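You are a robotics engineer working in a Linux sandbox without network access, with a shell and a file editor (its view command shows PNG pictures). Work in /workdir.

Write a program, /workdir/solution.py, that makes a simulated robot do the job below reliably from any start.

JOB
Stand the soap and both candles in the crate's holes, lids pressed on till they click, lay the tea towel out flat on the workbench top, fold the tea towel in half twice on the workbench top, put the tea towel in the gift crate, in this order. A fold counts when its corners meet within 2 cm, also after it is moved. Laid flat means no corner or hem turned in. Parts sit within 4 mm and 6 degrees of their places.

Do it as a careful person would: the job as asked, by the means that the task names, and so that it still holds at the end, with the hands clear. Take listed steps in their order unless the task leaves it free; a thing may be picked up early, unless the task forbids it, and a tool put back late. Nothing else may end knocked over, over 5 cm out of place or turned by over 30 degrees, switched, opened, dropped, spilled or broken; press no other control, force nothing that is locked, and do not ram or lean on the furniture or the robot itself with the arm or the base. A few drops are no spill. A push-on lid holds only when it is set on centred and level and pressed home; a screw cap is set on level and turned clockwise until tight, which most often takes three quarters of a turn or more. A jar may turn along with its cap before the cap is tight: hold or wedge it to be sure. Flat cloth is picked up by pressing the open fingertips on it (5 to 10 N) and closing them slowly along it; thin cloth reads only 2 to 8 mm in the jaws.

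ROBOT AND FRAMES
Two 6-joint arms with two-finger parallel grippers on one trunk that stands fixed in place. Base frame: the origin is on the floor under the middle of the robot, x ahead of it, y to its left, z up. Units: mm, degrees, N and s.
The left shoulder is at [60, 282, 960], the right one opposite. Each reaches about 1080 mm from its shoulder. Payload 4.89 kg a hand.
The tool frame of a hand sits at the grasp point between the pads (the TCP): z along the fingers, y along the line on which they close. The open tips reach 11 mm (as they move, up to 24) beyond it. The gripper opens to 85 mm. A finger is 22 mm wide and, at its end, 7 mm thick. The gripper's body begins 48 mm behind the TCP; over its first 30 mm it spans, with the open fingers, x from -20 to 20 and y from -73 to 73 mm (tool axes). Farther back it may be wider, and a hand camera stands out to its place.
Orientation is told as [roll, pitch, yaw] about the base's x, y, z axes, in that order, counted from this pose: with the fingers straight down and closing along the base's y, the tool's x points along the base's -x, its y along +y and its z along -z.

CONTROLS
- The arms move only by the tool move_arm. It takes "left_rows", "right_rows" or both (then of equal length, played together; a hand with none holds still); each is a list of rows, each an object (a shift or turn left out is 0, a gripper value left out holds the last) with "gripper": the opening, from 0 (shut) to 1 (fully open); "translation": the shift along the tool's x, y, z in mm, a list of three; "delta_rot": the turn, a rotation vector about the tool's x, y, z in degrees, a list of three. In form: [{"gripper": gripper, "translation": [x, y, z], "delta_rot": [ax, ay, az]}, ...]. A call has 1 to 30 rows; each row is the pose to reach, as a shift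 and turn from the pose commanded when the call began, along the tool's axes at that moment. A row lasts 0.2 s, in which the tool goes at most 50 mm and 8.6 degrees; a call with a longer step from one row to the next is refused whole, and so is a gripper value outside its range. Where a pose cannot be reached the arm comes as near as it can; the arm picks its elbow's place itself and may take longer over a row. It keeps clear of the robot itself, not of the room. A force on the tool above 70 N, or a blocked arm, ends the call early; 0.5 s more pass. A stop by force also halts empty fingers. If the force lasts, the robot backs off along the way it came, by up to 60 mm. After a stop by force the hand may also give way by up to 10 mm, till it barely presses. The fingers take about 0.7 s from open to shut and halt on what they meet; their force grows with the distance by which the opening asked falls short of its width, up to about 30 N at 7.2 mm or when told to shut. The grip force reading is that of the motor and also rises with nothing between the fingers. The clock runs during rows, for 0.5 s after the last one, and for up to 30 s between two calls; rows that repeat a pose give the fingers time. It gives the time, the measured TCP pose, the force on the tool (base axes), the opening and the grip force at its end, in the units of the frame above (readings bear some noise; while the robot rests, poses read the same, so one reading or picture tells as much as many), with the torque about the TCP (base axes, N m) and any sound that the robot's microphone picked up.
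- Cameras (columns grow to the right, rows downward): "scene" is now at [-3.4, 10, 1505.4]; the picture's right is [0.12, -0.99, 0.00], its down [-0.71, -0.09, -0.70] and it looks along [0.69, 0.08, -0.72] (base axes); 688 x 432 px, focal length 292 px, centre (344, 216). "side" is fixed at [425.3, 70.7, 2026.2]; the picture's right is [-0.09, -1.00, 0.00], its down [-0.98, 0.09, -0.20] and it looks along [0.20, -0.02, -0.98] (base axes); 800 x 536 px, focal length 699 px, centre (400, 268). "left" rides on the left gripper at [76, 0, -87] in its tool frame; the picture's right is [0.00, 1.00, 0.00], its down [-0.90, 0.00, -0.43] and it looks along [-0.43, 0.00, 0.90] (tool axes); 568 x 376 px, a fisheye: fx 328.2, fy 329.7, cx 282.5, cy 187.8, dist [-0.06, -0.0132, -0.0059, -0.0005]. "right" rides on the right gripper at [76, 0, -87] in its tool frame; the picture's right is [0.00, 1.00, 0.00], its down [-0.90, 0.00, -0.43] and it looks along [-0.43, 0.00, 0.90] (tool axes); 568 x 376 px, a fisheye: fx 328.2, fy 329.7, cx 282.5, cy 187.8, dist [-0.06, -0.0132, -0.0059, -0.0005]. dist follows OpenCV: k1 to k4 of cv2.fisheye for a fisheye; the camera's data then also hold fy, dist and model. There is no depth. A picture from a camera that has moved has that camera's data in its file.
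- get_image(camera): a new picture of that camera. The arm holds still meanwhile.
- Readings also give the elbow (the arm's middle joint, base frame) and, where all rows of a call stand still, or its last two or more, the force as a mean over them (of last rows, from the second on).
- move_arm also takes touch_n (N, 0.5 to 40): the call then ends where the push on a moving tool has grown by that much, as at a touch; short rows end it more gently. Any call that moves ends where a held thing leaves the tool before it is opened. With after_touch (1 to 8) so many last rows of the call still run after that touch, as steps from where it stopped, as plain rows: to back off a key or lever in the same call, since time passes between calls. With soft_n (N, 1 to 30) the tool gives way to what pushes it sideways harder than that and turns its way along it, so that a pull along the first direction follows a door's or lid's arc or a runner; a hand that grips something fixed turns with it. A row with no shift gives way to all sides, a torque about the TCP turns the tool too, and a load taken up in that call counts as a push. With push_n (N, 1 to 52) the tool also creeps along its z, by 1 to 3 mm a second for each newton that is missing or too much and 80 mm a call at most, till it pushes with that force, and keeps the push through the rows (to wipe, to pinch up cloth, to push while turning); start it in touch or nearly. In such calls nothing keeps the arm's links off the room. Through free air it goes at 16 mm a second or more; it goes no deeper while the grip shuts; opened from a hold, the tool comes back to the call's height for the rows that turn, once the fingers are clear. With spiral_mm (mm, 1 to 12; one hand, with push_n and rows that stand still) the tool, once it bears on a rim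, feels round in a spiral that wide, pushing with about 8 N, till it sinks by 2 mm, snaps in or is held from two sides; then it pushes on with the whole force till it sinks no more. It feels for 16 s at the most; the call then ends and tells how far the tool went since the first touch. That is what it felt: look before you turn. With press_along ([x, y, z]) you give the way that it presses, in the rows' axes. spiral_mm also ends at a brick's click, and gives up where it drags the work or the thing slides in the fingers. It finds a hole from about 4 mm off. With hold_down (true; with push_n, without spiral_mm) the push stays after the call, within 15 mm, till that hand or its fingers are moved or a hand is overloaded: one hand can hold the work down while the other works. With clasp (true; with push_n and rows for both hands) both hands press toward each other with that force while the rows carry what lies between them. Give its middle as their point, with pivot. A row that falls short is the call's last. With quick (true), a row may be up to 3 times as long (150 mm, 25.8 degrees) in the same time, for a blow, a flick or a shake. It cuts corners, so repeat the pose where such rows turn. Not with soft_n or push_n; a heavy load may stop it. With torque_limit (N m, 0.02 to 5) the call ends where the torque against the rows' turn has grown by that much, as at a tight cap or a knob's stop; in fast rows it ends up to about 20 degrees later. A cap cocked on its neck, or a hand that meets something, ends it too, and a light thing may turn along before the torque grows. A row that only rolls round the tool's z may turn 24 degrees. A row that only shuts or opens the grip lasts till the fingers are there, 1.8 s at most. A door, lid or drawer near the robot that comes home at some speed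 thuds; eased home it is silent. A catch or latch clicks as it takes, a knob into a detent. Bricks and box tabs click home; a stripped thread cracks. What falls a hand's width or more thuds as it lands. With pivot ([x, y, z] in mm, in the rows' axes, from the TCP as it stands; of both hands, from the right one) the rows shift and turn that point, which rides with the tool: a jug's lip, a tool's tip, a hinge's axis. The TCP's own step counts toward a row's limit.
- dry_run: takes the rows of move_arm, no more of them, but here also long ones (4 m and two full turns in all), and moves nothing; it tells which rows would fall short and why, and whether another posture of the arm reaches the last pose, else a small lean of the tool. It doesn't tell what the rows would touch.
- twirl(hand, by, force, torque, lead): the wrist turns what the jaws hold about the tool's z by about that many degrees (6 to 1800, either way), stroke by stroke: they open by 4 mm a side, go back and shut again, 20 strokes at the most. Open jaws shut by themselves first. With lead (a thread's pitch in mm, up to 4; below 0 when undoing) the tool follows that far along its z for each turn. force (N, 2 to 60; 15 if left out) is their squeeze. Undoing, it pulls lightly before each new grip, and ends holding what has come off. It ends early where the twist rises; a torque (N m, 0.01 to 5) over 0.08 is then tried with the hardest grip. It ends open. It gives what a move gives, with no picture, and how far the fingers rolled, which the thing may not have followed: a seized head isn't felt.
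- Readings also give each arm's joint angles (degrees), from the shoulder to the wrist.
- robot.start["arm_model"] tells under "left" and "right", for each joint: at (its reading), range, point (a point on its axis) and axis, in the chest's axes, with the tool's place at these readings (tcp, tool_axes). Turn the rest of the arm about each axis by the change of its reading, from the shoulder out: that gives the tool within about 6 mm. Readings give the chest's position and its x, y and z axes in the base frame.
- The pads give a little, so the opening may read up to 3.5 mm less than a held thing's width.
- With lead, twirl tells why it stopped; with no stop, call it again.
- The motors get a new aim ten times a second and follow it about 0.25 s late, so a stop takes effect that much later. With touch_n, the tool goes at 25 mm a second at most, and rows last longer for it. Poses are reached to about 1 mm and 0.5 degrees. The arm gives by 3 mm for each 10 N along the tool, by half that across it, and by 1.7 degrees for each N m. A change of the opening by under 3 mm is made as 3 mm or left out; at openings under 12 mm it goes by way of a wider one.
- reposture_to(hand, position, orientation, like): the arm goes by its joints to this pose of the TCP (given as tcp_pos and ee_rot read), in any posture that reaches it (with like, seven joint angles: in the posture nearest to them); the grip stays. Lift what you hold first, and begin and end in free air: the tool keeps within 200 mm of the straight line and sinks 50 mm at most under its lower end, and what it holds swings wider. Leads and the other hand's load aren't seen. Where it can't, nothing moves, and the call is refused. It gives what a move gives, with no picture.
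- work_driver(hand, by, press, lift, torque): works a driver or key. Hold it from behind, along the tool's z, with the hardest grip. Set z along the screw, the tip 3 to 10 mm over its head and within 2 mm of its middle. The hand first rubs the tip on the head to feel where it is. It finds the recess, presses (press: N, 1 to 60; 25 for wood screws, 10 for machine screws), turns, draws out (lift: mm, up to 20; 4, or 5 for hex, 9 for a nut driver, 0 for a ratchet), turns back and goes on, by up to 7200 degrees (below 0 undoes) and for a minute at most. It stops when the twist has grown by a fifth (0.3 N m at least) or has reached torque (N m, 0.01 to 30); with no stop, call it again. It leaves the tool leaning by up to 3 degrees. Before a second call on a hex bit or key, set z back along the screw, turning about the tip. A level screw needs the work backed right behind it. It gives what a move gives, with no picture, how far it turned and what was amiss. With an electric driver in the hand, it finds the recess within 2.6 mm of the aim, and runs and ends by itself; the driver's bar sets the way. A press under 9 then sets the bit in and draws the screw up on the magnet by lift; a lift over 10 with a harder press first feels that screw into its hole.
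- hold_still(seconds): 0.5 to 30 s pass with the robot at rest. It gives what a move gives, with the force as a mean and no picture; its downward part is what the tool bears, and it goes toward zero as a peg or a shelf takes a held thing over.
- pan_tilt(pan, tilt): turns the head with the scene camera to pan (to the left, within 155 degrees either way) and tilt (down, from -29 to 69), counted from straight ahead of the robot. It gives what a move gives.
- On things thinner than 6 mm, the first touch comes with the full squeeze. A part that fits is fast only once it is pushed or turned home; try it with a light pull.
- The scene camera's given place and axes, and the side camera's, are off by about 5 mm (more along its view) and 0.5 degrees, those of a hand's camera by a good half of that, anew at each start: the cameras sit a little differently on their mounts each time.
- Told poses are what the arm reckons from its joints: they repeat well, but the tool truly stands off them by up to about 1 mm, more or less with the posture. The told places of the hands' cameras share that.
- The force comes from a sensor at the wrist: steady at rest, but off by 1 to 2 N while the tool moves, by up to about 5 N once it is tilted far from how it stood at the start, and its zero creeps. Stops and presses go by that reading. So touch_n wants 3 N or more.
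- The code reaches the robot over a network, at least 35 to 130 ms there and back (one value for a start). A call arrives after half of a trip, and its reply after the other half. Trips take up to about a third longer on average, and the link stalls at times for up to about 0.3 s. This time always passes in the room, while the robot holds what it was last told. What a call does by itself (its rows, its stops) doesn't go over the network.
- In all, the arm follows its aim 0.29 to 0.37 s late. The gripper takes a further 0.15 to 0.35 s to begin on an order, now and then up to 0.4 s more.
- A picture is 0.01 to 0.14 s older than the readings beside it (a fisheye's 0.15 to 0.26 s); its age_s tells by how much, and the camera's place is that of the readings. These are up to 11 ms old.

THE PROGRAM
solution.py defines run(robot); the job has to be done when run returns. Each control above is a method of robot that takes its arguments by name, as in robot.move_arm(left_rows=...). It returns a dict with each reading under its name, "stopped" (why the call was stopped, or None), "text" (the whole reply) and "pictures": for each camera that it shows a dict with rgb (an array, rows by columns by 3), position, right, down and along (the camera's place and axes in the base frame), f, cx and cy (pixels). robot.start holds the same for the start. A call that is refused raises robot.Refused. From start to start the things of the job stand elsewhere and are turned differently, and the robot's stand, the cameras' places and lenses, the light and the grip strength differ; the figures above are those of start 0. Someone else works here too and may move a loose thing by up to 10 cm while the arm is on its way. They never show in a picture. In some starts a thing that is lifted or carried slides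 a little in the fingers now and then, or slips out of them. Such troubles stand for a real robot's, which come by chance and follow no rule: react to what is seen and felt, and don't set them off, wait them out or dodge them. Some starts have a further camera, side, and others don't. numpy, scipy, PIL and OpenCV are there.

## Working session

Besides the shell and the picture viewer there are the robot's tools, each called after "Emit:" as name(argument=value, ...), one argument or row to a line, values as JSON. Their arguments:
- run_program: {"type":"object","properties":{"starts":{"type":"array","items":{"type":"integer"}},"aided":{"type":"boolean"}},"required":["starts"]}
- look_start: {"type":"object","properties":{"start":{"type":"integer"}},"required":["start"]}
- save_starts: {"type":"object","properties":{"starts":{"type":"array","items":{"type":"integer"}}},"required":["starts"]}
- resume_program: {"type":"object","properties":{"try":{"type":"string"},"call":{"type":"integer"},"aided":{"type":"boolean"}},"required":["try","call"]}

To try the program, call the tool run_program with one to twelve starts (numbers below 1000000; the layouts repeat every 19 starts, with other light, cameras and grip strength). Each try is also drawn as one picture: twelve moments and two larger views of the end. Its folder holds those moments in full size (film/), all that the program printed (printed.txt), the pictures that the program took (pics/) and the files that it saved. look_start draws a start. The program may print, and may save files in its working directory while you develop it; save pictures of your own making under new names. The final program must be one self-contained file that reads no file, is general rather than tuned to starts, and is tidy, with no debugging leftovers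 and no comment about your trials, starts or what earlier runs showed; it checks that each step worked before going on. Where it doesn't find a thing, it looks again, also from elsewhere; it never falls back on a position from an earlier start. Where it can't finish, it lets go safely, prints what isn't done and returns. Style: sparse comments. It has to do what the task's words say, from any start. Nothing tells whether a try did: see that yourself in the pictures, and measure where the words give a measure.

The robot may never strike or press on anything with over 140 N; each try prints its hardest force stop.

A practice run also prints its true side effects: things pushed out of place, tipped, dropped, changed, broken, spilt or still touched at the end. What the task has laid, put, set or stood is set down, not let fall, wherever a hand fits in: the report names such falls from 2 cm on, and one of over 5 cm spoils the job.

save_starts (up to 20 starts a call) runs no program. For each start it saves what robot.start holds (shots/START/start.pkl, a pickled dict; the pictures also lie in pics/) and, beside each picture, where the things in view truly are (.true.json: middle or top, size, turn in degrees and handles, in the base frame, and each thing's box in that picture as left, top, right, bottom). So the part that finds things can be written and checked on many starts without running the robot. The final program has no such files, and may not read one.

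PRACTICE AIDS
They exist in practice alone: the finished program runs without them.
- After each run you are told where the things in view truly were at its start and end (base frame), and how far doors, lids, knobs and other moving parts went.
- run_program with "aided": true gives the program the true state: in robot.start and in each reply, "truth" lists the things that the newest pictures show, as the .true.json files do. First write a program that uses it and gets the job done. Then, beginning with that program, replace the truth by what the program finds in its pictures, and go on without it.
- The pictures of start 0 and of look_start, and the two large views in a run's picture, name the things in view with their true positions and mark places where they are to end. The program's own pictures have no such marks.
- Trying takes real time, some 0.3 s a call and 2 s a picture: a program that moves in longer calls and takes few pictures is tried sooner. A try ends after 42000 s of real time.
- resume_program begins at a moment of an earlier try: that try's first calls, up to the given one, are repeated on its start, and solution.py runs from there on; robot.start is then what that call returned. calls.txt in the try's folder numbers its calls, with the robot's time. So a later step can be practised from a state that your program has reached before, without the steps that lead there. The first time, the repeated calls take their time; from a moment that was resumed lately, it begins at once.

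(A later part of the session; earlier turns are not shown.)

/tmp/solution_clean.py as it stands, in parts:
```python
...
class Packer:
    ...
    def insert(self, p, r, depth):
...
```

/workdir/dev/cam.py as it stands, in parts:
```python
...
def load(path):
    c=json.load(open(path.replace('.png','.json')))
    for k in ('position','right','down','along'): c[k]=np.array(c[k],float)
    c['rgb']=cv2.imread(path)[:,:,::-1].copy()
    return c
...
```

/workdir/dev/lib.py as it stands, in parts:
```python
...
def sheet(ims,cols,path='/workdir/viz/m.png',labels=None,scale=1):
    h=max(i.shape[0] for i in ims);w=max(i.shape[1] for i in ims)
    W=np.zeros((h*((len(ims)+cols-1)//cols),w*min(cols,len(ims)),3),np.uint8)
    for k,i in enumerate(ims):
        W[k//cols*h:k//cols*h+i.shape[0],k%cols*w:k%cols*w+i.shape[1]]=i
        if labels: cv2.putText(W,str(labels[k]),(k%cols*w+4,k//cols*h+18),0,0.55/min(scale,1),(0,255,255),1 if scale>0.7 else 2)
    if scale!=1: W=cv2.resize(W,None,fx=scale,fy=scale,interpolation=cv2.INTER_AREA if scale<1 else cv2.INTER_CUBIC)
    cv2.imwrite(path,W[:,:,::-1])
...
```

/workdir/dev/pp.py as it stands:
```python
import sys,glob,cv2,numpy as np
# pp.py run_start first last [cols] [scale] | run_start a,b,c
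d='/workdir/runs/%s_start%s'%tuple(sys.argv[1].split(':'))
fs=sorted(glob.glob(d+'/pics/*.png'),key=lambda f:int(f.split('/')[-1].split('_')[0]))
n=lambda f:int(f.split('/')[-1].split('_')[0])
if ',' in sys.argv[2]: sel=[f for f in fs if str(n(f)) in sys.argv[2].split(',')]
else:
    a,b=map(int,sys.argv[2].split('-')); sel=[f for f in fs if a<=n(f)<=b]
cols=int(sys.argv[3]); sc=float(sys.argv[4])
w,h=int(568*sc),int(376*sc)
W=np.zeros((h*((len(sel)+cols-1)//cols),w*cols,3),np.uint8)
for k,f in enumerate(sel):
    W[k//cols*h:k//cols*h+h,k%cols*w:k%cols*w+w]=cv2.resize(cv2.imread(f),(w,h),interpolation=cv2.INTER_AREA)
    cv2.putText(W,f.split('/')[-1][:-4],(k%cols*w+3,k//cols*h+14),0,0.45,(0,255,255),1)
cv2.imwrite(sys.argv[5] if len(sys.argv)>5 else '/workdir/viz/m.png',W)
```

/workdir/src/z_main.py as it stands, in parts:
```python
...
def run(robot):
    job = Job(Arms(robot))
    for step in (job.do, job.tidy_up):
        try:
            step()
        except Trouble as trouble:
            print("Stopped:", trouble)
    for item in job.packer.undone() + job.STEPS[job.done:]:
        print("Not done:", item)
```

View /workdir/viz/m.png

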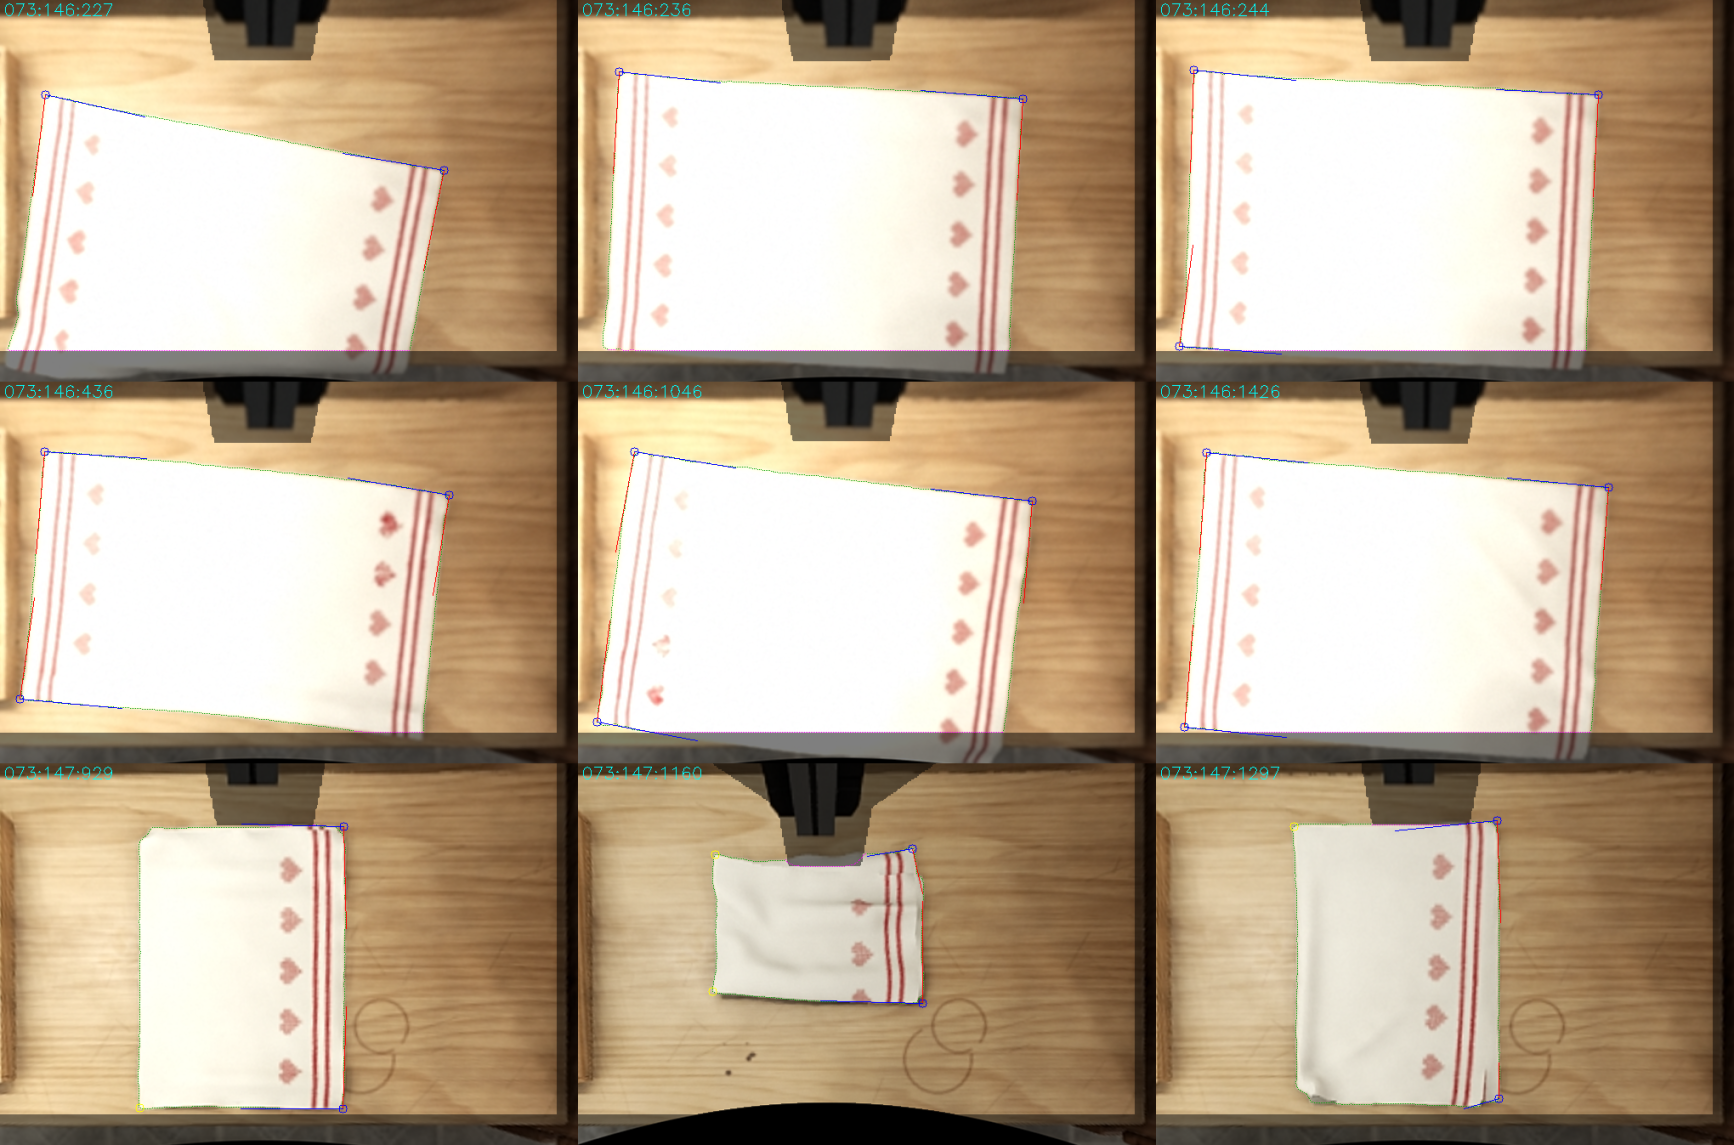

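```bash
cd /workdir; cat > dev/ix.py <<'E'
import sys,glob
d='/workdir/runs/%s_start%s'%tuple(sys.argv[1].split(':'))
n=lambda f:int(f.split('/')[-1].split('_')[0])
fs=[f for f in sorted(glob.glob(d+'/pics/*.png'),key=n) if n(f)>0]
L=[l.split() for l in open(d+'/calls.txt')]; g=[l for l in L if l[3]=='get_image']; print(len(fs),len(g))
m={l[0]:f.split('/')[-1][:-4] for l,f in zip(g,fs)}; a,b=map(int,sys.argv[2].split('-')); on=False; t=0
for l in L:
    k=int(m[l[0]].split('_')[0]) if l[0] in m else None
    if k and k>=a: on=True
    if on: print('[c%s %s]'%(l[0],m[l[0]]) if k else '%.1f'%(float(l[1])-t),end=' ')
    t=float(l[1])
    if k and k>=b: break
print()
E
python3 dev/ix.py 073:140 220-239; python3 dev/ix.py 073:140 307-326; python3 dev/ix.py 073:140 906-925; python3 dev/ix.py 073:140 1428-1446; python3 dev/ix.py 073:146 218-244; python3 dev/ix.py 073:147 428-463;python3 dev/ix.py 073:147 491-534; python3 dev/pp.py 073:140 220-239 4 0.8; python3 dev/pp.py 073:147 491-534 4 0.8 viz/m2.png; grep -h wiped runs/071_start*/log.txt | head -30 | cut -c1-150; head -c 900 runs/073_start146/pics/227_right.json
```

```text
248 248
[c184 220_right] 2.0 2.1 4.3 [c188 224_left] [c189 225_right] 1.4 1.7 8.6 1.6 2.3 1.5 3.0 1.9 2.3 1.7 3.9 3.9 [c202 239_right] 
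248 248
[c265 307_right] 2.2 2.1 4.1 [c269 311_left] [c270 312_right] 1.4 1.7 7.7 1.5 2.3 1.4 2.8 1.9 2.3 1.7 3.7 3.9 [c283 326_right] 
248 248
[c844 906_right] 2.2 2.1 4.3 [c848 910_left] [c849 911_right] 1.6 1.7 9.4 4.1 4.0 3.0 7.1 2.7 1.9 3.3 2.8 3.7 [c862 925_right] 
248 248
[c1361 1428_right] 2.2 2.1 4.1 [c1365 1432_left] [c1366 1433_right] 1.4 1.7 9.1 4.1 4.2 2.3 7.2 2.3 1.9 3.3 2.7 3.7 [c1379 1446_right] 
225 225
[c180 218_right] 3.5 1.5 1.7 5.7 1.4 3.1 3.5 [c188 227_right] 3.8 1.5 1.7 4.1 1.3 3.5 3.5 [c196 236_right] 3.9 1.3 1.7 2.2 1.3 3.3 3.5 [c204 244_right] 
251 251
[c378 428_right] 3.7 1.5 1.7 4.7 1.3 3.3 3.6 [c386 436_right] 4.0 1.5 1.7 1.5 1.3 3.4 4.2 [c394 444_right] 2.5 2.1 4.7 [c398 449_left] [c399 450_right] 1.6 1.7 4.7 4.3 3.8 2.0 7.2 2.5 1.7 3.3 5.5 3.8 [c412 463_right] 
251 251
[c438 491_right] 2.7 [c440 493_right] 1.8 1.7 6.7 6.7 1.7 1.3 0.9 6.3 [c449 502_right] 4.0 1.5 1.6 4.1 1.3 3.3 2.5 [c457 510_right] 5.6 3.1 [c460 513_left] 3.3 0.9 3.9 [c464 518_left] [c465 519_right] 5.7 2.3 6.6 1.7 3.9 2.0 [c472 526_scene] 2.2 2.4 2.9 1.5 1.5 3.5 4.1 [c480 534_right] 
597 c257 wiped [[1.5, -0.8, 0.7], [0.3, -1.2, 3.1]] [[-2.0, -0.0, 5.0], [-2.0, 1.0, 4.0]]
862 c367 wiped [[-0.4, -0.4, 1.7], [0.4, -0.7, 2.6]] [[-2.0, -2.0, 7.0], [-1.0, 2.0, 6.0]]
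930 c398 wiped [[1.8, -1.0, 1.8], [1.5, -0.2, 2.4]] [[1.0, -2.0, 5.0], [1.0, 0.0, 3.0]]
1030 c442 wiped [[1.2, -0.2, 4.4], [1.2, 0.0, 3.1]] [[2.0, 0.0, 5.0], [2.0, 0.0, 5.0]]
418 c195 wiped [[0.7, 0.2, 1.8], [0.3, -1.2, 3.7]] [[-2.0, -0.0, 6.0], [-1.0, 2.0, 3.0]]
435 c204 wiped [[-0.3, -0.3, 1.8], [-0.8, -0.8, 3.4]] [[-2.0, -1.0, 5.0], [0.0, 1.0, 3.0]]
505 c235 wiped [[1.4, -0.1, 2.0], [0.4, 0.6, 2.5]] [[2.0, -0.0, 5.0], [3.0, 0.0, 6.0]]
609 c281 wiped [[1.0, -1.0, 4.2], [1.2, 0.3, 3.3]] [[2.0, 1.0, 7.0], [3.0, 0.0, 6.0]]
448 c203 wiped [[-0.1, -0.4, 1.2], [-0.7, -1.4, 3.5]] [[-2.0, -3.0, 5.0], [-1.0, 4.0, 3.0]]
465 c212 wiped [[0.4, -0.8, 1.2], [0.4, -0.4, 3.3]] [[-1.0, -3.0, 5.0], [-0.0, 3.0, 1.0]]
613 c284 wiped [[-0.2, -1.1, 1.2], [0.2, 0.0, 2.3]] [[-2.0, -3.0, 6.0], [-2.0, 4.0, 5.0]]
682 c315 wiped [[1.9, -0.0, 1.5], [1.3, 0.2, 2.4]] [[2.0, 0.0, 6.0], [1.0, 1.0, 5.0]]
781 c359 wiped [[1.0, 0.5, 4.2], [1.6, 0.6, 3.1]] [[1.0, -1.0, 6.0], [1.0, 2.0, 6.0]]
514 c217 wiped [[0.5, -0.1, 1.7], [0.8, -0.9, 3.1]] [[-2.0, -0.0, 5.0], [-3.0, 0.0, 3.0]]
532 c226 wiped [[0.2, -1.3, 2.2], [0.1, -1.0, 2.8]] [[-2.0, -2.0, 5.0], [-3.0, 2.0, 4.0]]
350 c160 wiped [[0.2, -0.7, 1.6], [-0.2, 0.7, 2.1]] [[-2.0, -3.0, 5.0], [-0.0, 3.0, 4.0]]
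368 c169 wiped [[0.2, -1.2, 1.6], [0.3, -0.6, 2.1]] [[-2.0, -4.0, 5.0], [-0.0, 4.0, 4.0]]
460 c210 wiped [[0.6, -0.4, 1.8], [1.5, -0.7, 2.0]] [[2.0, 0.0, 5.0], [4.0, 0.0, 6.0]]
565 c256 wiped [[1.2, -0.6, 4.6], [1.0, -0.2, 3.1]] [[2.0, -1.0, 5.0], [4.0, 0.0, 5.0]]
561 c246 wiped [[-0.1, -0.3, 1.4], [2.3, -2.3, 1.5]] [[-2.0, -0.0, 6.0], [-3.0, -0.0, 2.0]]
578 c255 wiped [[0.6, -1.0, 1.6], [2.4, -2.4, 1.3]] [[-2.0, -2.0, 5.0], [-2.0, 2.0, 1.0]]
651 c286 wiped [[0.8, -0.0, 1.9], [1.4, 0.1, 1.8]] [[2.0, -1.0, 5.0], [2.0, -0.0, 6.0]]
613 c249 wiped [[-0.3, -0.9, 1.6], [-0.4, -1.1, 2.4]] [[-2.0, -2.0, 6.0], [-2.0, 3.0, 6.0]]
691 c280 wiped [[1.4, -0.8, 2.1], [1.0, 1.0, 2.4]] [[1.0, 1.0, 6.0], [2.0, 0.0, 5.0]]
1096 c438 wiped [[0.1, 0.6, 1.5], [0.2, -0.1, 2.5]] [[-2.0, -3.0, 7.0], [-1.0, 3.0, 3.0]]
1115 c447 wiped [[-0.2, -0.7, 1.7], [0.3, -0.1, 2.5]] [[-1.0, -2.0, 4.0], [-0.0, 3.0, 4.0]]
1193 c478 wiped [[1.4, -0.2, 1.9], [1.6, 0.1, 2.4]] [[2.0, 0.0, 5.0], [3.0, 1.0, 3.0]]
1296 c522 wiped [[0.7, -0.1, 4.8], [1.5, 0.4, 3.2]] [[1.0, 0.0, 4.0], [2.0, 0.0, 5.0]]
580 c248 wiped [[-0.0, 0.3, 1.7], [1.8, -1.3, 3.1]] [[-2.0, -0.0, 5.0], [2.0, -1.0, 3.0]]
597 c257 wiped [[-0.5, -0.5, 1.6], [2.3, -2.3, 2.1]] [[-1.0, -1.0, 5.0], [1.0, -0.0, 4.0]]
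{"position": [488.3, -29.8, 1288.4], "right": [0.0037, 1.0, 0.0023], "down": [0.9156, -0.0044, 0.402], "along": [0.4021, 0.0006, -0.9156], "f": 328.2, "cx": 282.5, "cy": 187.8, "fy": 329.7, "dist": [-0.06, -0.0132, -0.0059, -0.0005], "model": "fisheye", "age_s": 0.186}
```

View /workdir/viz/m.png

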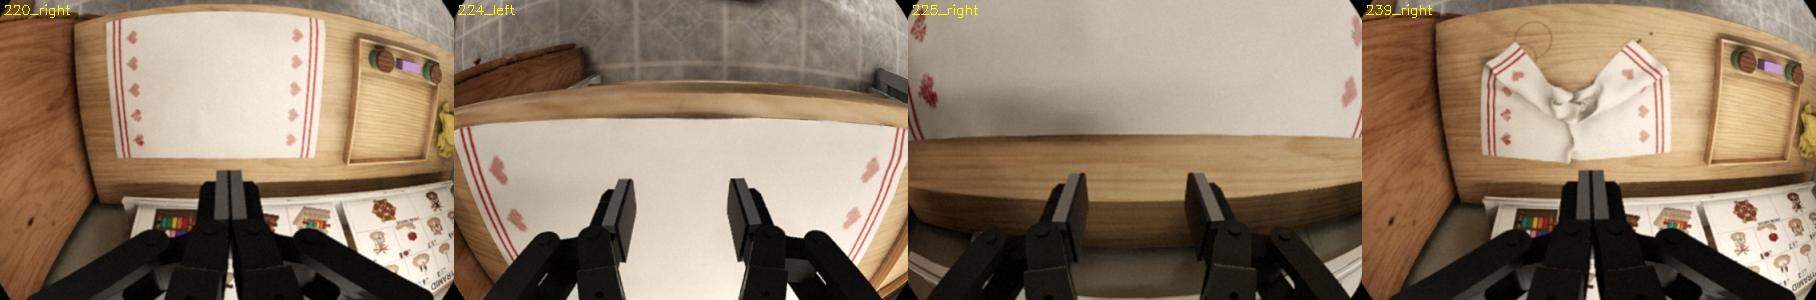

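View /workdir/viz/m2.png

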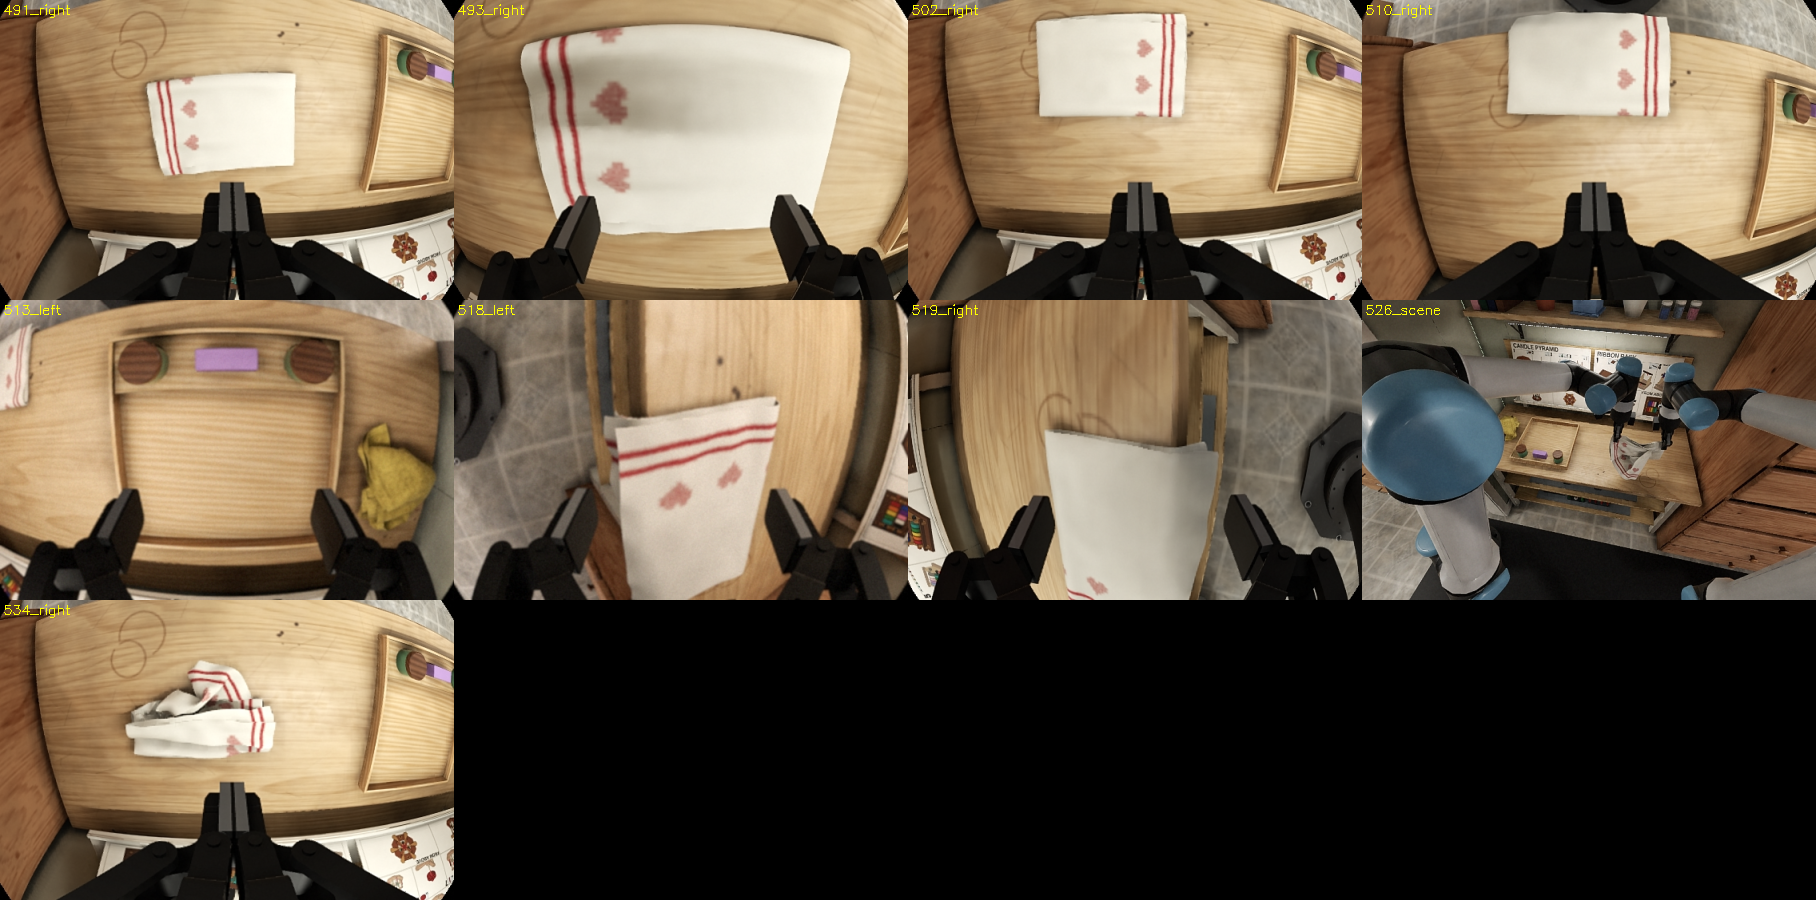

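```bash
cd /workdir; cat > /tmp/g.py <<'E'
import sys,glob,json
n=lambda f:int(f.split('/')[-1].split('_')[0])
for d in sorted(glob.glob('/workdir/runs/07[13]_start*')):
    fs=[f for f in sorted(glob.glob(d+'/pics/*.png'),key=n) if n(f)>0]
    L=[l.split() for l in open(d+'/calls.txt')]; g=[i for i,l in enumerate(L) if l[3]=='get_image']
    if len(g)!=len(fs): print(d,'mismatch'); continue
    T=[float(l[1]) for l in L]; out=[]
    for k in range(len(g)-1):
        if g[k+1]==g[k]+1 and 'left' in fs[k] and 'right' in fs[k+1]:
            i=g[k+1]
            if T[i+1]-T[i]<2.2: out.append('%d:%.1f/%.1f'%(n(fs[k]),T[i+3]-T[i+2],T[i+4]-T[i+3]))
    print(d[-12:],*out)
E
python3 /tmp/g.py; cat dev/full.sh; cat dev/exp_common.py; python3 dev/ix.py 073:140 134-202; python3 dev/ix.py 073:145 134-202; python3 - <<'E'
import pickle,glob
for s in range(0,19,2):
    st=pickle.load(open(f'/workdir/shots/{s}/start.pkl','rb')); print(s,st['left_ee_rot'],st['right_ee_rot'],end=' | ')
E
```

```text
071_start114 420:4.7/0.1
071_start120 251:5.1/0.1
071_start122 261:9.6/0.1 337:6.7/0.0
071_start123
071_start124 225:9.3/0.0
071_start125 308:5.7/0.1
071_start126 299:9.3/0.1 505:9.2/0.1
071_start127 305:8.1/0.1
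071_start128 370:8.1/0.0
071_start130 350:8.9/0.2
071_start131 379:9.4/0.1
071_start135 272:4.2/0.0
073_start140 224:8.6/1.6 311:7.7/1.5 498:9.7/1.5 649:8.5/1.6 910:9.4/4.1 1432:9.1/4.1
073_start141 357:9.2/5.2 674:5.8/4.1
073_start142 226:5.7/4.0 353:8.7/4.0
073_start143 370:8.0/4.1
073_start144 278:7.9/3.8
073_start145 264:10.1/4.7 388:13.9/4.7
073_start146
073_start147 449:4.7/4.3 915:8.7/4.1 1119:10.1/3.8 1275:9.3/4.1
073_start148 219:3.7/4.2 390:3.5/4.4 628:4.7/4.2
073_start149 372:8.0/4.2
073_start150 342:4.7/4.0
073_start151 304:8.9/4.4
#!/bin/bash
# full build with logging: full.sh [extra.py]
cd /workdir; cat $(ls src/[a-z]_*.py) dev/exp_common.py > solution.py
echo 'Arms=XArms; run=guarded(run)' >> solution.py; [ -n "$1" ] && cat $1 >> solution.py; python3 -m py_compile solution.py; date
import time
ARMS=[]
def LOG(*a):
    f=lambda v: np.round(v,1).tolist() if isinstance(v,(np.ndarray,float,np.floating)) else v
    print('%.0f'%ARMS[0].state.get('t',0),'c%d'%ARMS[0].n,*[f(v) for v in a],file=open('log.txt','a'))
_init=Trouble.__init__
def _logged(self,*a): _init(self,*a); LOG('TROUBLE',*a)
Trouble.__init__=_logged
class XArms(Arms):
    dt=0;n=0
    def __init__(self,robot): super().__init__(robot); ARMS.append(self)
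    def call(self,name,**kw):
        t=time.time(); o=super().call(name,**kw); self.dt=time.time()-t
        self.n=getattr(self,'n',0)+1
        return o
    def shot(self,camera):
        sh=super().shot(camera)
        self.n+=1; self.k=self.n
        import pickle
        pickle.dump((sh,getattr(self,'bench',None)),open('shot%03d.pkl'%self.k,'wb')) if 0 else pickle.dump(dict(sh=dict(sh.__dict__),bench=self.bench and (self.bench.front,self.bench.right)),open('shot%03d.pkl'%self.k,'wb'))
        return sh
    def show(s,tag,hs=HANDS):
        o=s.state
        print(tag,'t',o.get('t'),'real %.0f'%s.dt,('STOP '+o['stopped'][:70]) if o.get('stopped') else '',*[(h[0],o[h+'_tcp_pos'],o[h+'_wrist_force'],o[h+'_finger_gap']) for h in hs],flush=True)
    def tw(s,cam='scene',tag=''):
        o=s.robot.get_image(camera=cam)
        t=[t for t in o['truth'] if t['name']=='tea towel']
        if t: print('   towel',tag,str(t[0]['own_corners']).replace('.0',''),t[0]['lies_open'],t[0]['top_z'],flush=True)
        return np.array(t[0]['own_corners']) if t else None
def setup(robot):
    a=XArms(robot)
    T=robot.start.get('truth') or []
    if not any(t['name']=='workbench top' for t in T): T=robot.get_image(camera='scene')['truth']
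    b=[t for t in T if t['name']=='workbench top'][0]
    a.bench=Bench(b['top'][0]-229.5,b['top'][1]-590,740.0)
    a.truth=T
    return a
def lean_for(a,hand,p,yaws,pitches=(0,10,-10,20,-20,30,-30,40,-40,50),margin=15,alone=True):
    for pt in pitches:
        for y in yaws:
            if a.clearance({hand:(p,tool(y,pt))},alone)>margin: return y,pt
    raise Trouble('no lean %s %s %s'%(hand,p,yaws))
def tcp_for(xy,z,R,gap):
    """TCP so that the tips' lowest edge is at xy,z"""
    x=R[:,0]; e=-11*x*np.clip(x[2]/0.15,-1,1)
    return at(xy,z)-tip_reach(gap)*R[:,2]-e
def pinch(a,hand,xy,R,g=55,push=7,pics=True,n=8):
    p=tcp_for(xy,743,R,g)
    a.move({hand:(p+[0,0,60],R,g)})
    if pics: a.tw(hand)
    a.move({hand:(p,R,g)},step=20)
    a.fingers({hand:[g]*3+list(np.linspace(g,0,n+1)[1:])},push_n=push); a.show('pinched',[hand])
    if pics: a.tw(hand)
CAM_AT=np.array([76.0,0,-87]); CAM_AX=np.array([-0.4307,0,0.9025])
def look_pose(target,d,yaw,pitch):
    R=tool(yaw,pitch); return np.asarray(target,float)-R@(CAM_AT+d*CAM_AX),R
def thing(T,name): return [t for t in T if t['name']==name and 'centre' in t]
def TW(a,tag,cam='scene'):
    o=a.robot.get_image(camera=cam); a.n+=1
    cv2.imwrite('v%03d_%s.jpg'%(a.n,tag),o['pictures'][cam]['rgb'][:,:,::-1])
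    t=[t for t in o.get('truth',[]) if t['name']=='tea towel']
    B=a.bench
    if t: LOG('TW',tag,(np.array(t[0]['own_corners'])-[B.front,B.right,740]).round().astype(int).tolist(),t[0]['lies_open'],t[0]['top_z']-740)
    return np.array(t[0]['own_corners'])[:,:2] if t else None
def keep(a,P,**kw):
    import pickle
    return dict(bench=(float(a.bench.front),float(a.bench.right)),crate=np.round([*P.crate.xy,P.crate.yaw],1).tolist(),mounts={h:m.round(2).tolist() for h,m in a.mounts.items()},**kw)
def guarded(f):
    def run(robot):
        try: f(robot)
        except Exception as e:
            import traceback
            LOG('CRASH',repr(e)[:200],' '.join('%s:%d'%(q.name,q.lineno) for q in traceback.extract_tb(e.__traceback__)))
    return run
def restore(robot,st,n=0):
    a=XArms(robot); a.n=n; a.bench=Bench(*st['bench'],740.0); a.mounts={h:np.array(m) for h,m in st['mounts'].items()}
    P=Packer(a); P.crate=Crate(st['crate'][:2],st['crate'][2]); a.bench.loose=P.crate.walls()
    return a,P
248 248
[c108 134_right] 3.5 [c110 136_right] 1.8 [c112 138_right] 1.7 1.7 3.3 1.3 6.9 1.3 4.9 4.1 [c121 149_left] 3.3 4.6 6.1 4.5 [c126 155_left] 4.1 [c128 157_left] 1.7 1.7 4.3 1.1 4.7 6.7 2.7 0.9 4.1 7.0 0.9 [c140 171_scene] 1.1 1.1 2.3 1.5 4.1 [c146 177_left] 3.6 [c148 179_left] 1.7 1.7 4.3 1.1 4.0 4.7 0.9 4.1 2.1 1.0 4.1 4.4 6.9 1.5 [c163 197_scene] 2.7 1.5 3.2 4.1 [c168 202_right] 
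86 86
[c115 143_left] 3.4 4.8 6.0 4.5 [c120 149_left] 3.7 6.8 1.5 6.1 4.1 [c126 156_left] 3.9 6.6 6.1 4.1 [c131 163_left] 3.7 1.1 3.4 3.1 1.5 6.8 1.9 [c139 172_right] 1.7 1.8 4.8 1.3 7.0 3.9 5.1 4.1 [c148 182_left] 3.4 4.7 6.0 4.5 [c153 188_left] 3.5 [c155 190_left] 1.6 1.7 3.5 1.1 4.4 6.7 4.0 0.9 4.1 7.0 1.1 [c167 204_scene] 
0 [0.0, 0.0, 0.0] [-0.1, 0.0, 0.0] | 2 [0.0, 0.0, 0.0] [0.0, -0.1, 0.0] | 4 [0.0, 0.0, 0.0] [0.0, 0.0, -0.1] | 6 [0.0, 0.0, -0.3] [0.1, 0.0, -0.1] | 8 [0.0, 0.0, 0.0] [0.0, 0.0, 0.1] | 10 [0.1, -0.1, 0.0] [0.0, -0.1, -0.1] | 12 [0.0, 0.0, 0.0] [0.0, 0.0, 0.0] | 14 [0.0, 0.0, 0.0] [0.0, 0.0, -0.1] | 16 [0.0, 0.1, -0.1] [0.1, 0.0, 0.0] | 18 [0.0, 0.0, 0.0] [0.0, 0.0, 0.0] | 
```

```bash
cd /workdir; cat > /tmp/g2.py <<'E'
import glob,re,pickle,sys
sys.path.insert(0,'/workdir/dev')
out=[]
for d in sorted(glob.glob('/workdir/runs/07[01]_start*')):
    last={}
    for l in open(d+'/log.txt'):
        w=l.split()
        if w[2]=='pinched': last[w[3]]=float(w[-1])
        if w[2]=='span' and last:
            g=eval(l[l.rindex('['):])
            for h,x in zip(('left','right'),g):
                if h in last: out.append((last[h],x))
            last={}
        if w[2]=='TROUBLE' and last:
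            if 'slip' in l or 'left the' in l or 'leaves' in l: out.append((list(last.values())[-1],0))
            last={}
print(' '.join('%.1f>%.1f'%o for o in sorted(out) if o[0]>3.5))
for d in sorted(glob.glob('/workdir/runs/07[01]_start*')):
    for l in open(d+'/log.txt'):
        if 'TROUBLE' in l and 'slipped out' not in l and 'lie as' not in l: print(d[-12:],l[:150].strip())
E
python3 /tmp/g2.py | head -40; grep -n "def tips_on" -A8 src/a_geom.py;  grep -n "def tip_reach" -A4 src/a_geom.py
```

```text
3.6>2.1 4.1>2.4 4.1>4.1 4.3>1.9 4.3>2.3 4.3>4.3 4.4>2.3 4.4>2.3 4.5>2.5 4.5>4.0 4.8>2.5 5.2>2.0 5.2>2.0 5.2>2.2 5.2>2.5 5.3>2.5 5.5>2.0 5.5>2.3 5.5>2.3 5.5>3.2 5.7>1.9 5.7>2.4 5.9>4.1 6.0>0.0 6.0>2.0 6.0>2.7 6.0>3.6 6.1>2.4 6.3>1.9 6.4>2.9 6.4>3.6 6.4>6.1 6.4>6.4 6.8>0.0 6.8>4.0 6.9>1.6 7.2>0.0 7.2>0.0 7.2>0.0 7.2>3.2 7.2>4.0 7.3>3.1 7.5>2.0 7.6>2.3 8.1>2.7 8.4>2.9 8.7>3.2 8.8>3.2 9.2>3.2 9.6>8.0 10.8>8.7
070_start101 1551 c606 TROUBLE the towel could not be laid flat
070_start102 310 c146 TROUBLE the towel is not where it was
070_start102 1272 c494 TROUBLE the towel could not be laid flat
070_start111 1217 c497 TROUBLE the towel could not be laid flat
070_start112 683 c301 TROUBLE the towel is not where it was
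/070_start95 169 c76 TROUBLE the lid did not go in
/070_start95 1311 c518 TROUBLE the towel could not be laid flat
/070_start97 466 c215 TROUBLE the towel could not be pinched
/070_start97 1195 c524 TROUBLE stopped in row 6 (right hand): the held thing left the tool; the commanded pose is now the measured one
/070_start99 1447 c598 TROUBLE the towel could not be laid flat
071_start123 1379 c560 TROUBLE the towel could not be laid flat
071_start125 1253 c523 TROUBLE the towel could not be laid flat
82:def tips_on(point, r, gap):
83-    """The TCP at which the lowest edge of the fingertips lies on a point."""
84-    return np.asarray(point, float) - tip_reach(gap) * r[:, 2] + 11 * r[:, 0] * np.clip(r[2, 0] / 0.15, -1, 1)
85-
86-
77:def tip_reach(gap):
78-    """How far the fingertips stand beyond the TCP at an opening."""
79-    return 24.0 - 57.0 * (1 - math.sqrt(1 - (max(gap / 2 - 5.5, 0) / 57.0) ** 2))
80-
81-
```

```bash
cd /workdir; export PYTHONPATH=dev:$PYTHONPATH; cat > dev/ov.py <<'E'
from lib import *
import re
n=lambda f:int(f.split('/')[-1].split('_')[0])
ims=[];lab=[]
for d in sorted(glob.glob('/workdir/runs/07[013]_start*')):
    fs=[f for f in sorted(glob.glob(d+'/pics/*.png'),key=n) if n(f)>0]
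    L=[l.split() for l in open(d+'/calls.txt')]; g=[i for i,l in enumerate(L) if l[3]=='get_image']; T=[float(l[1]) for l in L]
    if 'Not done' in open(d+'/printed.txt').read(): continue
    ks=[k for k in range(len(g)-1) if g[k+1]==g[k]+1 and 'left' in fs[k] and 'right' in fs[k+1] and T[g[k+1]+1]-T[g[k+1]]>2.5]
    if not ks: continue
    im=cv2.imread(fs[ks[-1]])[125:285,135:295,::-1]
    ims.append(cv2.resize(im,None,fx=1.6,fy=1.6,interpolation=cv2.INTER_CUBIC)); lab.append(d.split('/')[-1].replace('_start',':')+':%d'%n(fs[ks[-1]]))
sheet(ims,7,labels=lab)
E
python3 dev/ov.py; for d in runs/07[01]_start*; do echo -n "${d: -3} "; grep -E "TW (stood|hung|down|packed)" $d/log.txt | tail -4 | cut -d' ' -f4-17 | tr -d ' ' | tr '\n' ' ' | grep packed || echo; done
```

```text
100 stood[[-2,474,24],[14,468,51],[20,466,56],[18,468,50]]0.2 hung[[248,896,212],[236,892,241],[234,888,248],[236,890,245]]0.1 down[[106,898,24],[94,894,52],[92,890,59],[94,890,56]]0.2 packed[[68,900,7],[66,900,11],[62,898,12],[68,900,13]]0.2 
101 hung[[3,160,39],[30,106,34],[344,156,39],[322,146,21]]0.1 down[[-3,288,3],[23,264,1],[344,266,8],[320,256,8]]0.5 packed[[-2,292,3],[24,268,1],[347,266,6],[321,258,7]]0.5 packed[[110,580,3],[245,190,16],[62,116,1],[67,544,1]]0.4 
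102 packed[[-30,110,-81],[-20,570,-87],[225,580,1],[220,108,13]]0.8 
110 stood[[9,468,52],[10,472,42],[1,478,39],[4,478,44]]0.2 hung[[254,892,241],[258,896,234],[259,902,225],[258,902,230]]0.1 down[[109,894,54],[113,898,47],[114,902,38],[113,902,43]]0.2 packed[[82,900,7],[95,904,12],[95,906,7],[91,906,9]]0.3 
111 hung[[6,128,51],[26,138,21],[346,124,34],[328,142,24]]0.1 down[[-14,316,3],[6,266,1],[334,260,9],[308,258,1]]0.5 packed[[-4,316,4],[18,264,1],[344,262,11],[318,260,1]]0.5 packed[[74,100,8],[40,524,1],[146,626,1],[234,168,1]]0.5 
112 stood[[9,314,43],[2,326,38],[289,302,1],[286,300,1]]0.5 hung[[122,304,149],[122,318,142],[289,302,1],[286,300,1]]0.3 down[[259,304,39],[259,318,34],[295,300,1],[292,298,1]]0.3 packed[[296,296,12],[289,310,18],[295,300,1],[293,298,1]]0.3 
113 stood[[10,522,48],[14,524,42],[6,528,39],[10,532,41]]0.2 hung[[232,890,241],[234,892,237],[232,896,227],[234,900,230]]0.1 down[[82,900,50],[84,900,47],[86,904,37],[86,908,39]]0.2 packed[[56,902,8],[66,904,15],[66,906,7],[64,910,9]]0.3 
t95 hung[[13,112,36],[28,81,30],[340,105,28],[331,110,21]]0.1 down[[-4,246,3],[18,218,6],[342,216,1],[320,216,1]]0.5 packed[[2,246,3],[24,219,6],[350,218,1],[327,218,1]]0.5 packed[[243,106,1],[236,580,4],[-22,568,-72],[-14,114,-68]]0.8 
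t96 stood[[10,436,44],[10,440,48],[4,444,42],[0,444,36]]0.2 hung[[248,898,232],[248,900,232],[252,902,226],[254,904,220]]0.1 down[[110,898,49],[110,902,49],[112,904,42],[114,906,35]]0.2 packed[[90,904,12],[86,906,10],[90,906,9],[94,906,7]]0.3 
t97 hung[[28,210,37],[35,116,31],[350,140,31],[339,138,23]]0.1 down[[6,276,4],[20,260,1],[347,258,2],[332,256,1]]0.5 packed[[6,276,4],[20,260,1],[347,258,2],[332,256,1]]0.5 packed[[64,202,3],[58,428,9],[332,560,1],[335,110,1]]0.7 
t98 stood[[7,476,47],[2,478,39],[11,474,42],[10,478,53]]0.2 hung[[247,890,234],[248,892,226],[249,890,233],[247,894,242]]0.1 down[[96,892,45],[99,896,37],[98,894,46],[94,898,53]]0.2 packed[[70,898,7],[78,902,7],[79,900,13],[67,904,9]]0.3 
t99 packed[[248,173,28],[192,192,3],[165,333,1],[224,155,1]]0.2 
114 stood[[6,534,43],[2,536,35],[13,528,41],[14,524,49]]0.2 hung[[314,901,226],[319,904,218],[314,895,229],[308,891,234]]0.1 down[[188,899,49],[187,902,41],[190,894,51],[189,889,59]]0.2 packed[[149,902,8],[155,906,7],[156,898,14],[143,895,11]]0.3 
120 stood[[10,440,44],[10,436,49],[8,441,40],[2,442,35]]0.2 hung[[316,902,232],[314,899,234],[320,905,224],[324,905,218]]0.1 down[[192,903,52],[192,900,55],[190,906,43],[190,906,37]]0.2 packed[[156,907,12],[148,903,8],[156,909,9],[160,909,7]]0.3 
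122 stood[[6,476,44],[2,480,36],[12,470,42],[12,470,50]]0.2 hung[[320,896,227],[326,902,220],[322,892,230],[316,890,235]]0.1 down[[194,898,49],[194,904,41],[196,892,50],[194,892,57]]0.2 packed[[152,900,7],[158,906,7],[160,898,14],[150,898,10]]0.3 
123 packed[[68,567,7],[112,134,4],[236,109,1],[166,532,6]]0.6 
124 stood[[4,476,46],[8,476,41],[-2,480,36],[0,482,39]]0.2 hung[[246,910,237],[246,908,236],[246,914,226],[246,914,229]]0.1 down[[96,910,47],[98,910,46],[98,914,35],[98,914,39]]0.2 packed[[78,916,9],[82,916,15],[80,916,7],[80,918,8]]0.3 
125 hung[[126,268,153],[127,268,144],[295,262,3],[293,256,3]]0.3 down[[264,274,44],[265,272,35],[294,260,4],[293,256,5]]0.2 packed[[312,266,4],[296,266,7],[300,262,1],[298,258,2]]0.3 packed[[162,130,1],[226,128,1],[188,134,4],[243,188,1]]0.2 
126 stood[[13,478,47],[14,474,43],[3,480,37],[10,480,37]]0.2 hung[[321,902,235],[322,898,236],[325,904,224],[325,906,226]]0.1 down[[194,902,51],[195,900,51],[192,904,39],[193,906,42]]0.2 packed[[159,908,12],[162,904,14],[160,908,9],[160,908,11]]0.3 
127 stood[[2,438,44],[-2,440,38],[6,434,39],[4,438,48]]0.2 hung[[248,900,227],[252,902,220],[250,896,228],[246,898,232]]0.1 down[[110,902,44],[112,904,36],[112,898,44],[110,902,48]]0.2 packed[[90,906,8],[94,906,7],[94,902,14],[88,908,9]]0.2 
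128 stood[[8,440,38],[10,441,46],[4,443,38],[0,444,31]]0.2 hung[[320,897,231],[318,901,233],[322,902,224],[326,903,217]]0.1 down[[192,899,49],[190,903,52],[190,904,42],[190,905,35]]0.2 packed[[158,901,13],[152,904,11],[156,904,8],[158,904,7]]0.3 
130 stood[[2,479,34],[5,482,37],[12,471,53],[19,466,36]]0.2 hung[[244,901,218],[242,903,223],[232,895,236],[238,889,230]]0.1 down[[102,904,34],[101,905,38],[93,898,54],[99,892,46]]0.2 packed[[82,906,7],[81,909,9],[65,904,13],[79,898,22]]0.3 
131 stood[[2,527,43],[-4,528,33],[8,530,38],[12,523,43]]0.2 hung[[264,892,233],[266,894,221],[268,896,232],[264,889,240]]0.1 down[[116,898,46],[122,899,34],[120,901,45],[116,895,53]]0.2 packed[[90,901,7],[100,903,7],[100,905,17],[92,899,21]]0.3 
135 stood[[2,544,50],[-6,554,33],[10,542,40],[6,544,52]]0.2 hung[[266,884,236],[268,892,220],[268,884,232],[266,884,240]]0.1 down[[118,890,48],[124,900,34],[122,890,46],[116,892,53]]0.2 packed[[90,898,7],[104,904,7],[102,898,13],[90,898,8]]0.3 
```

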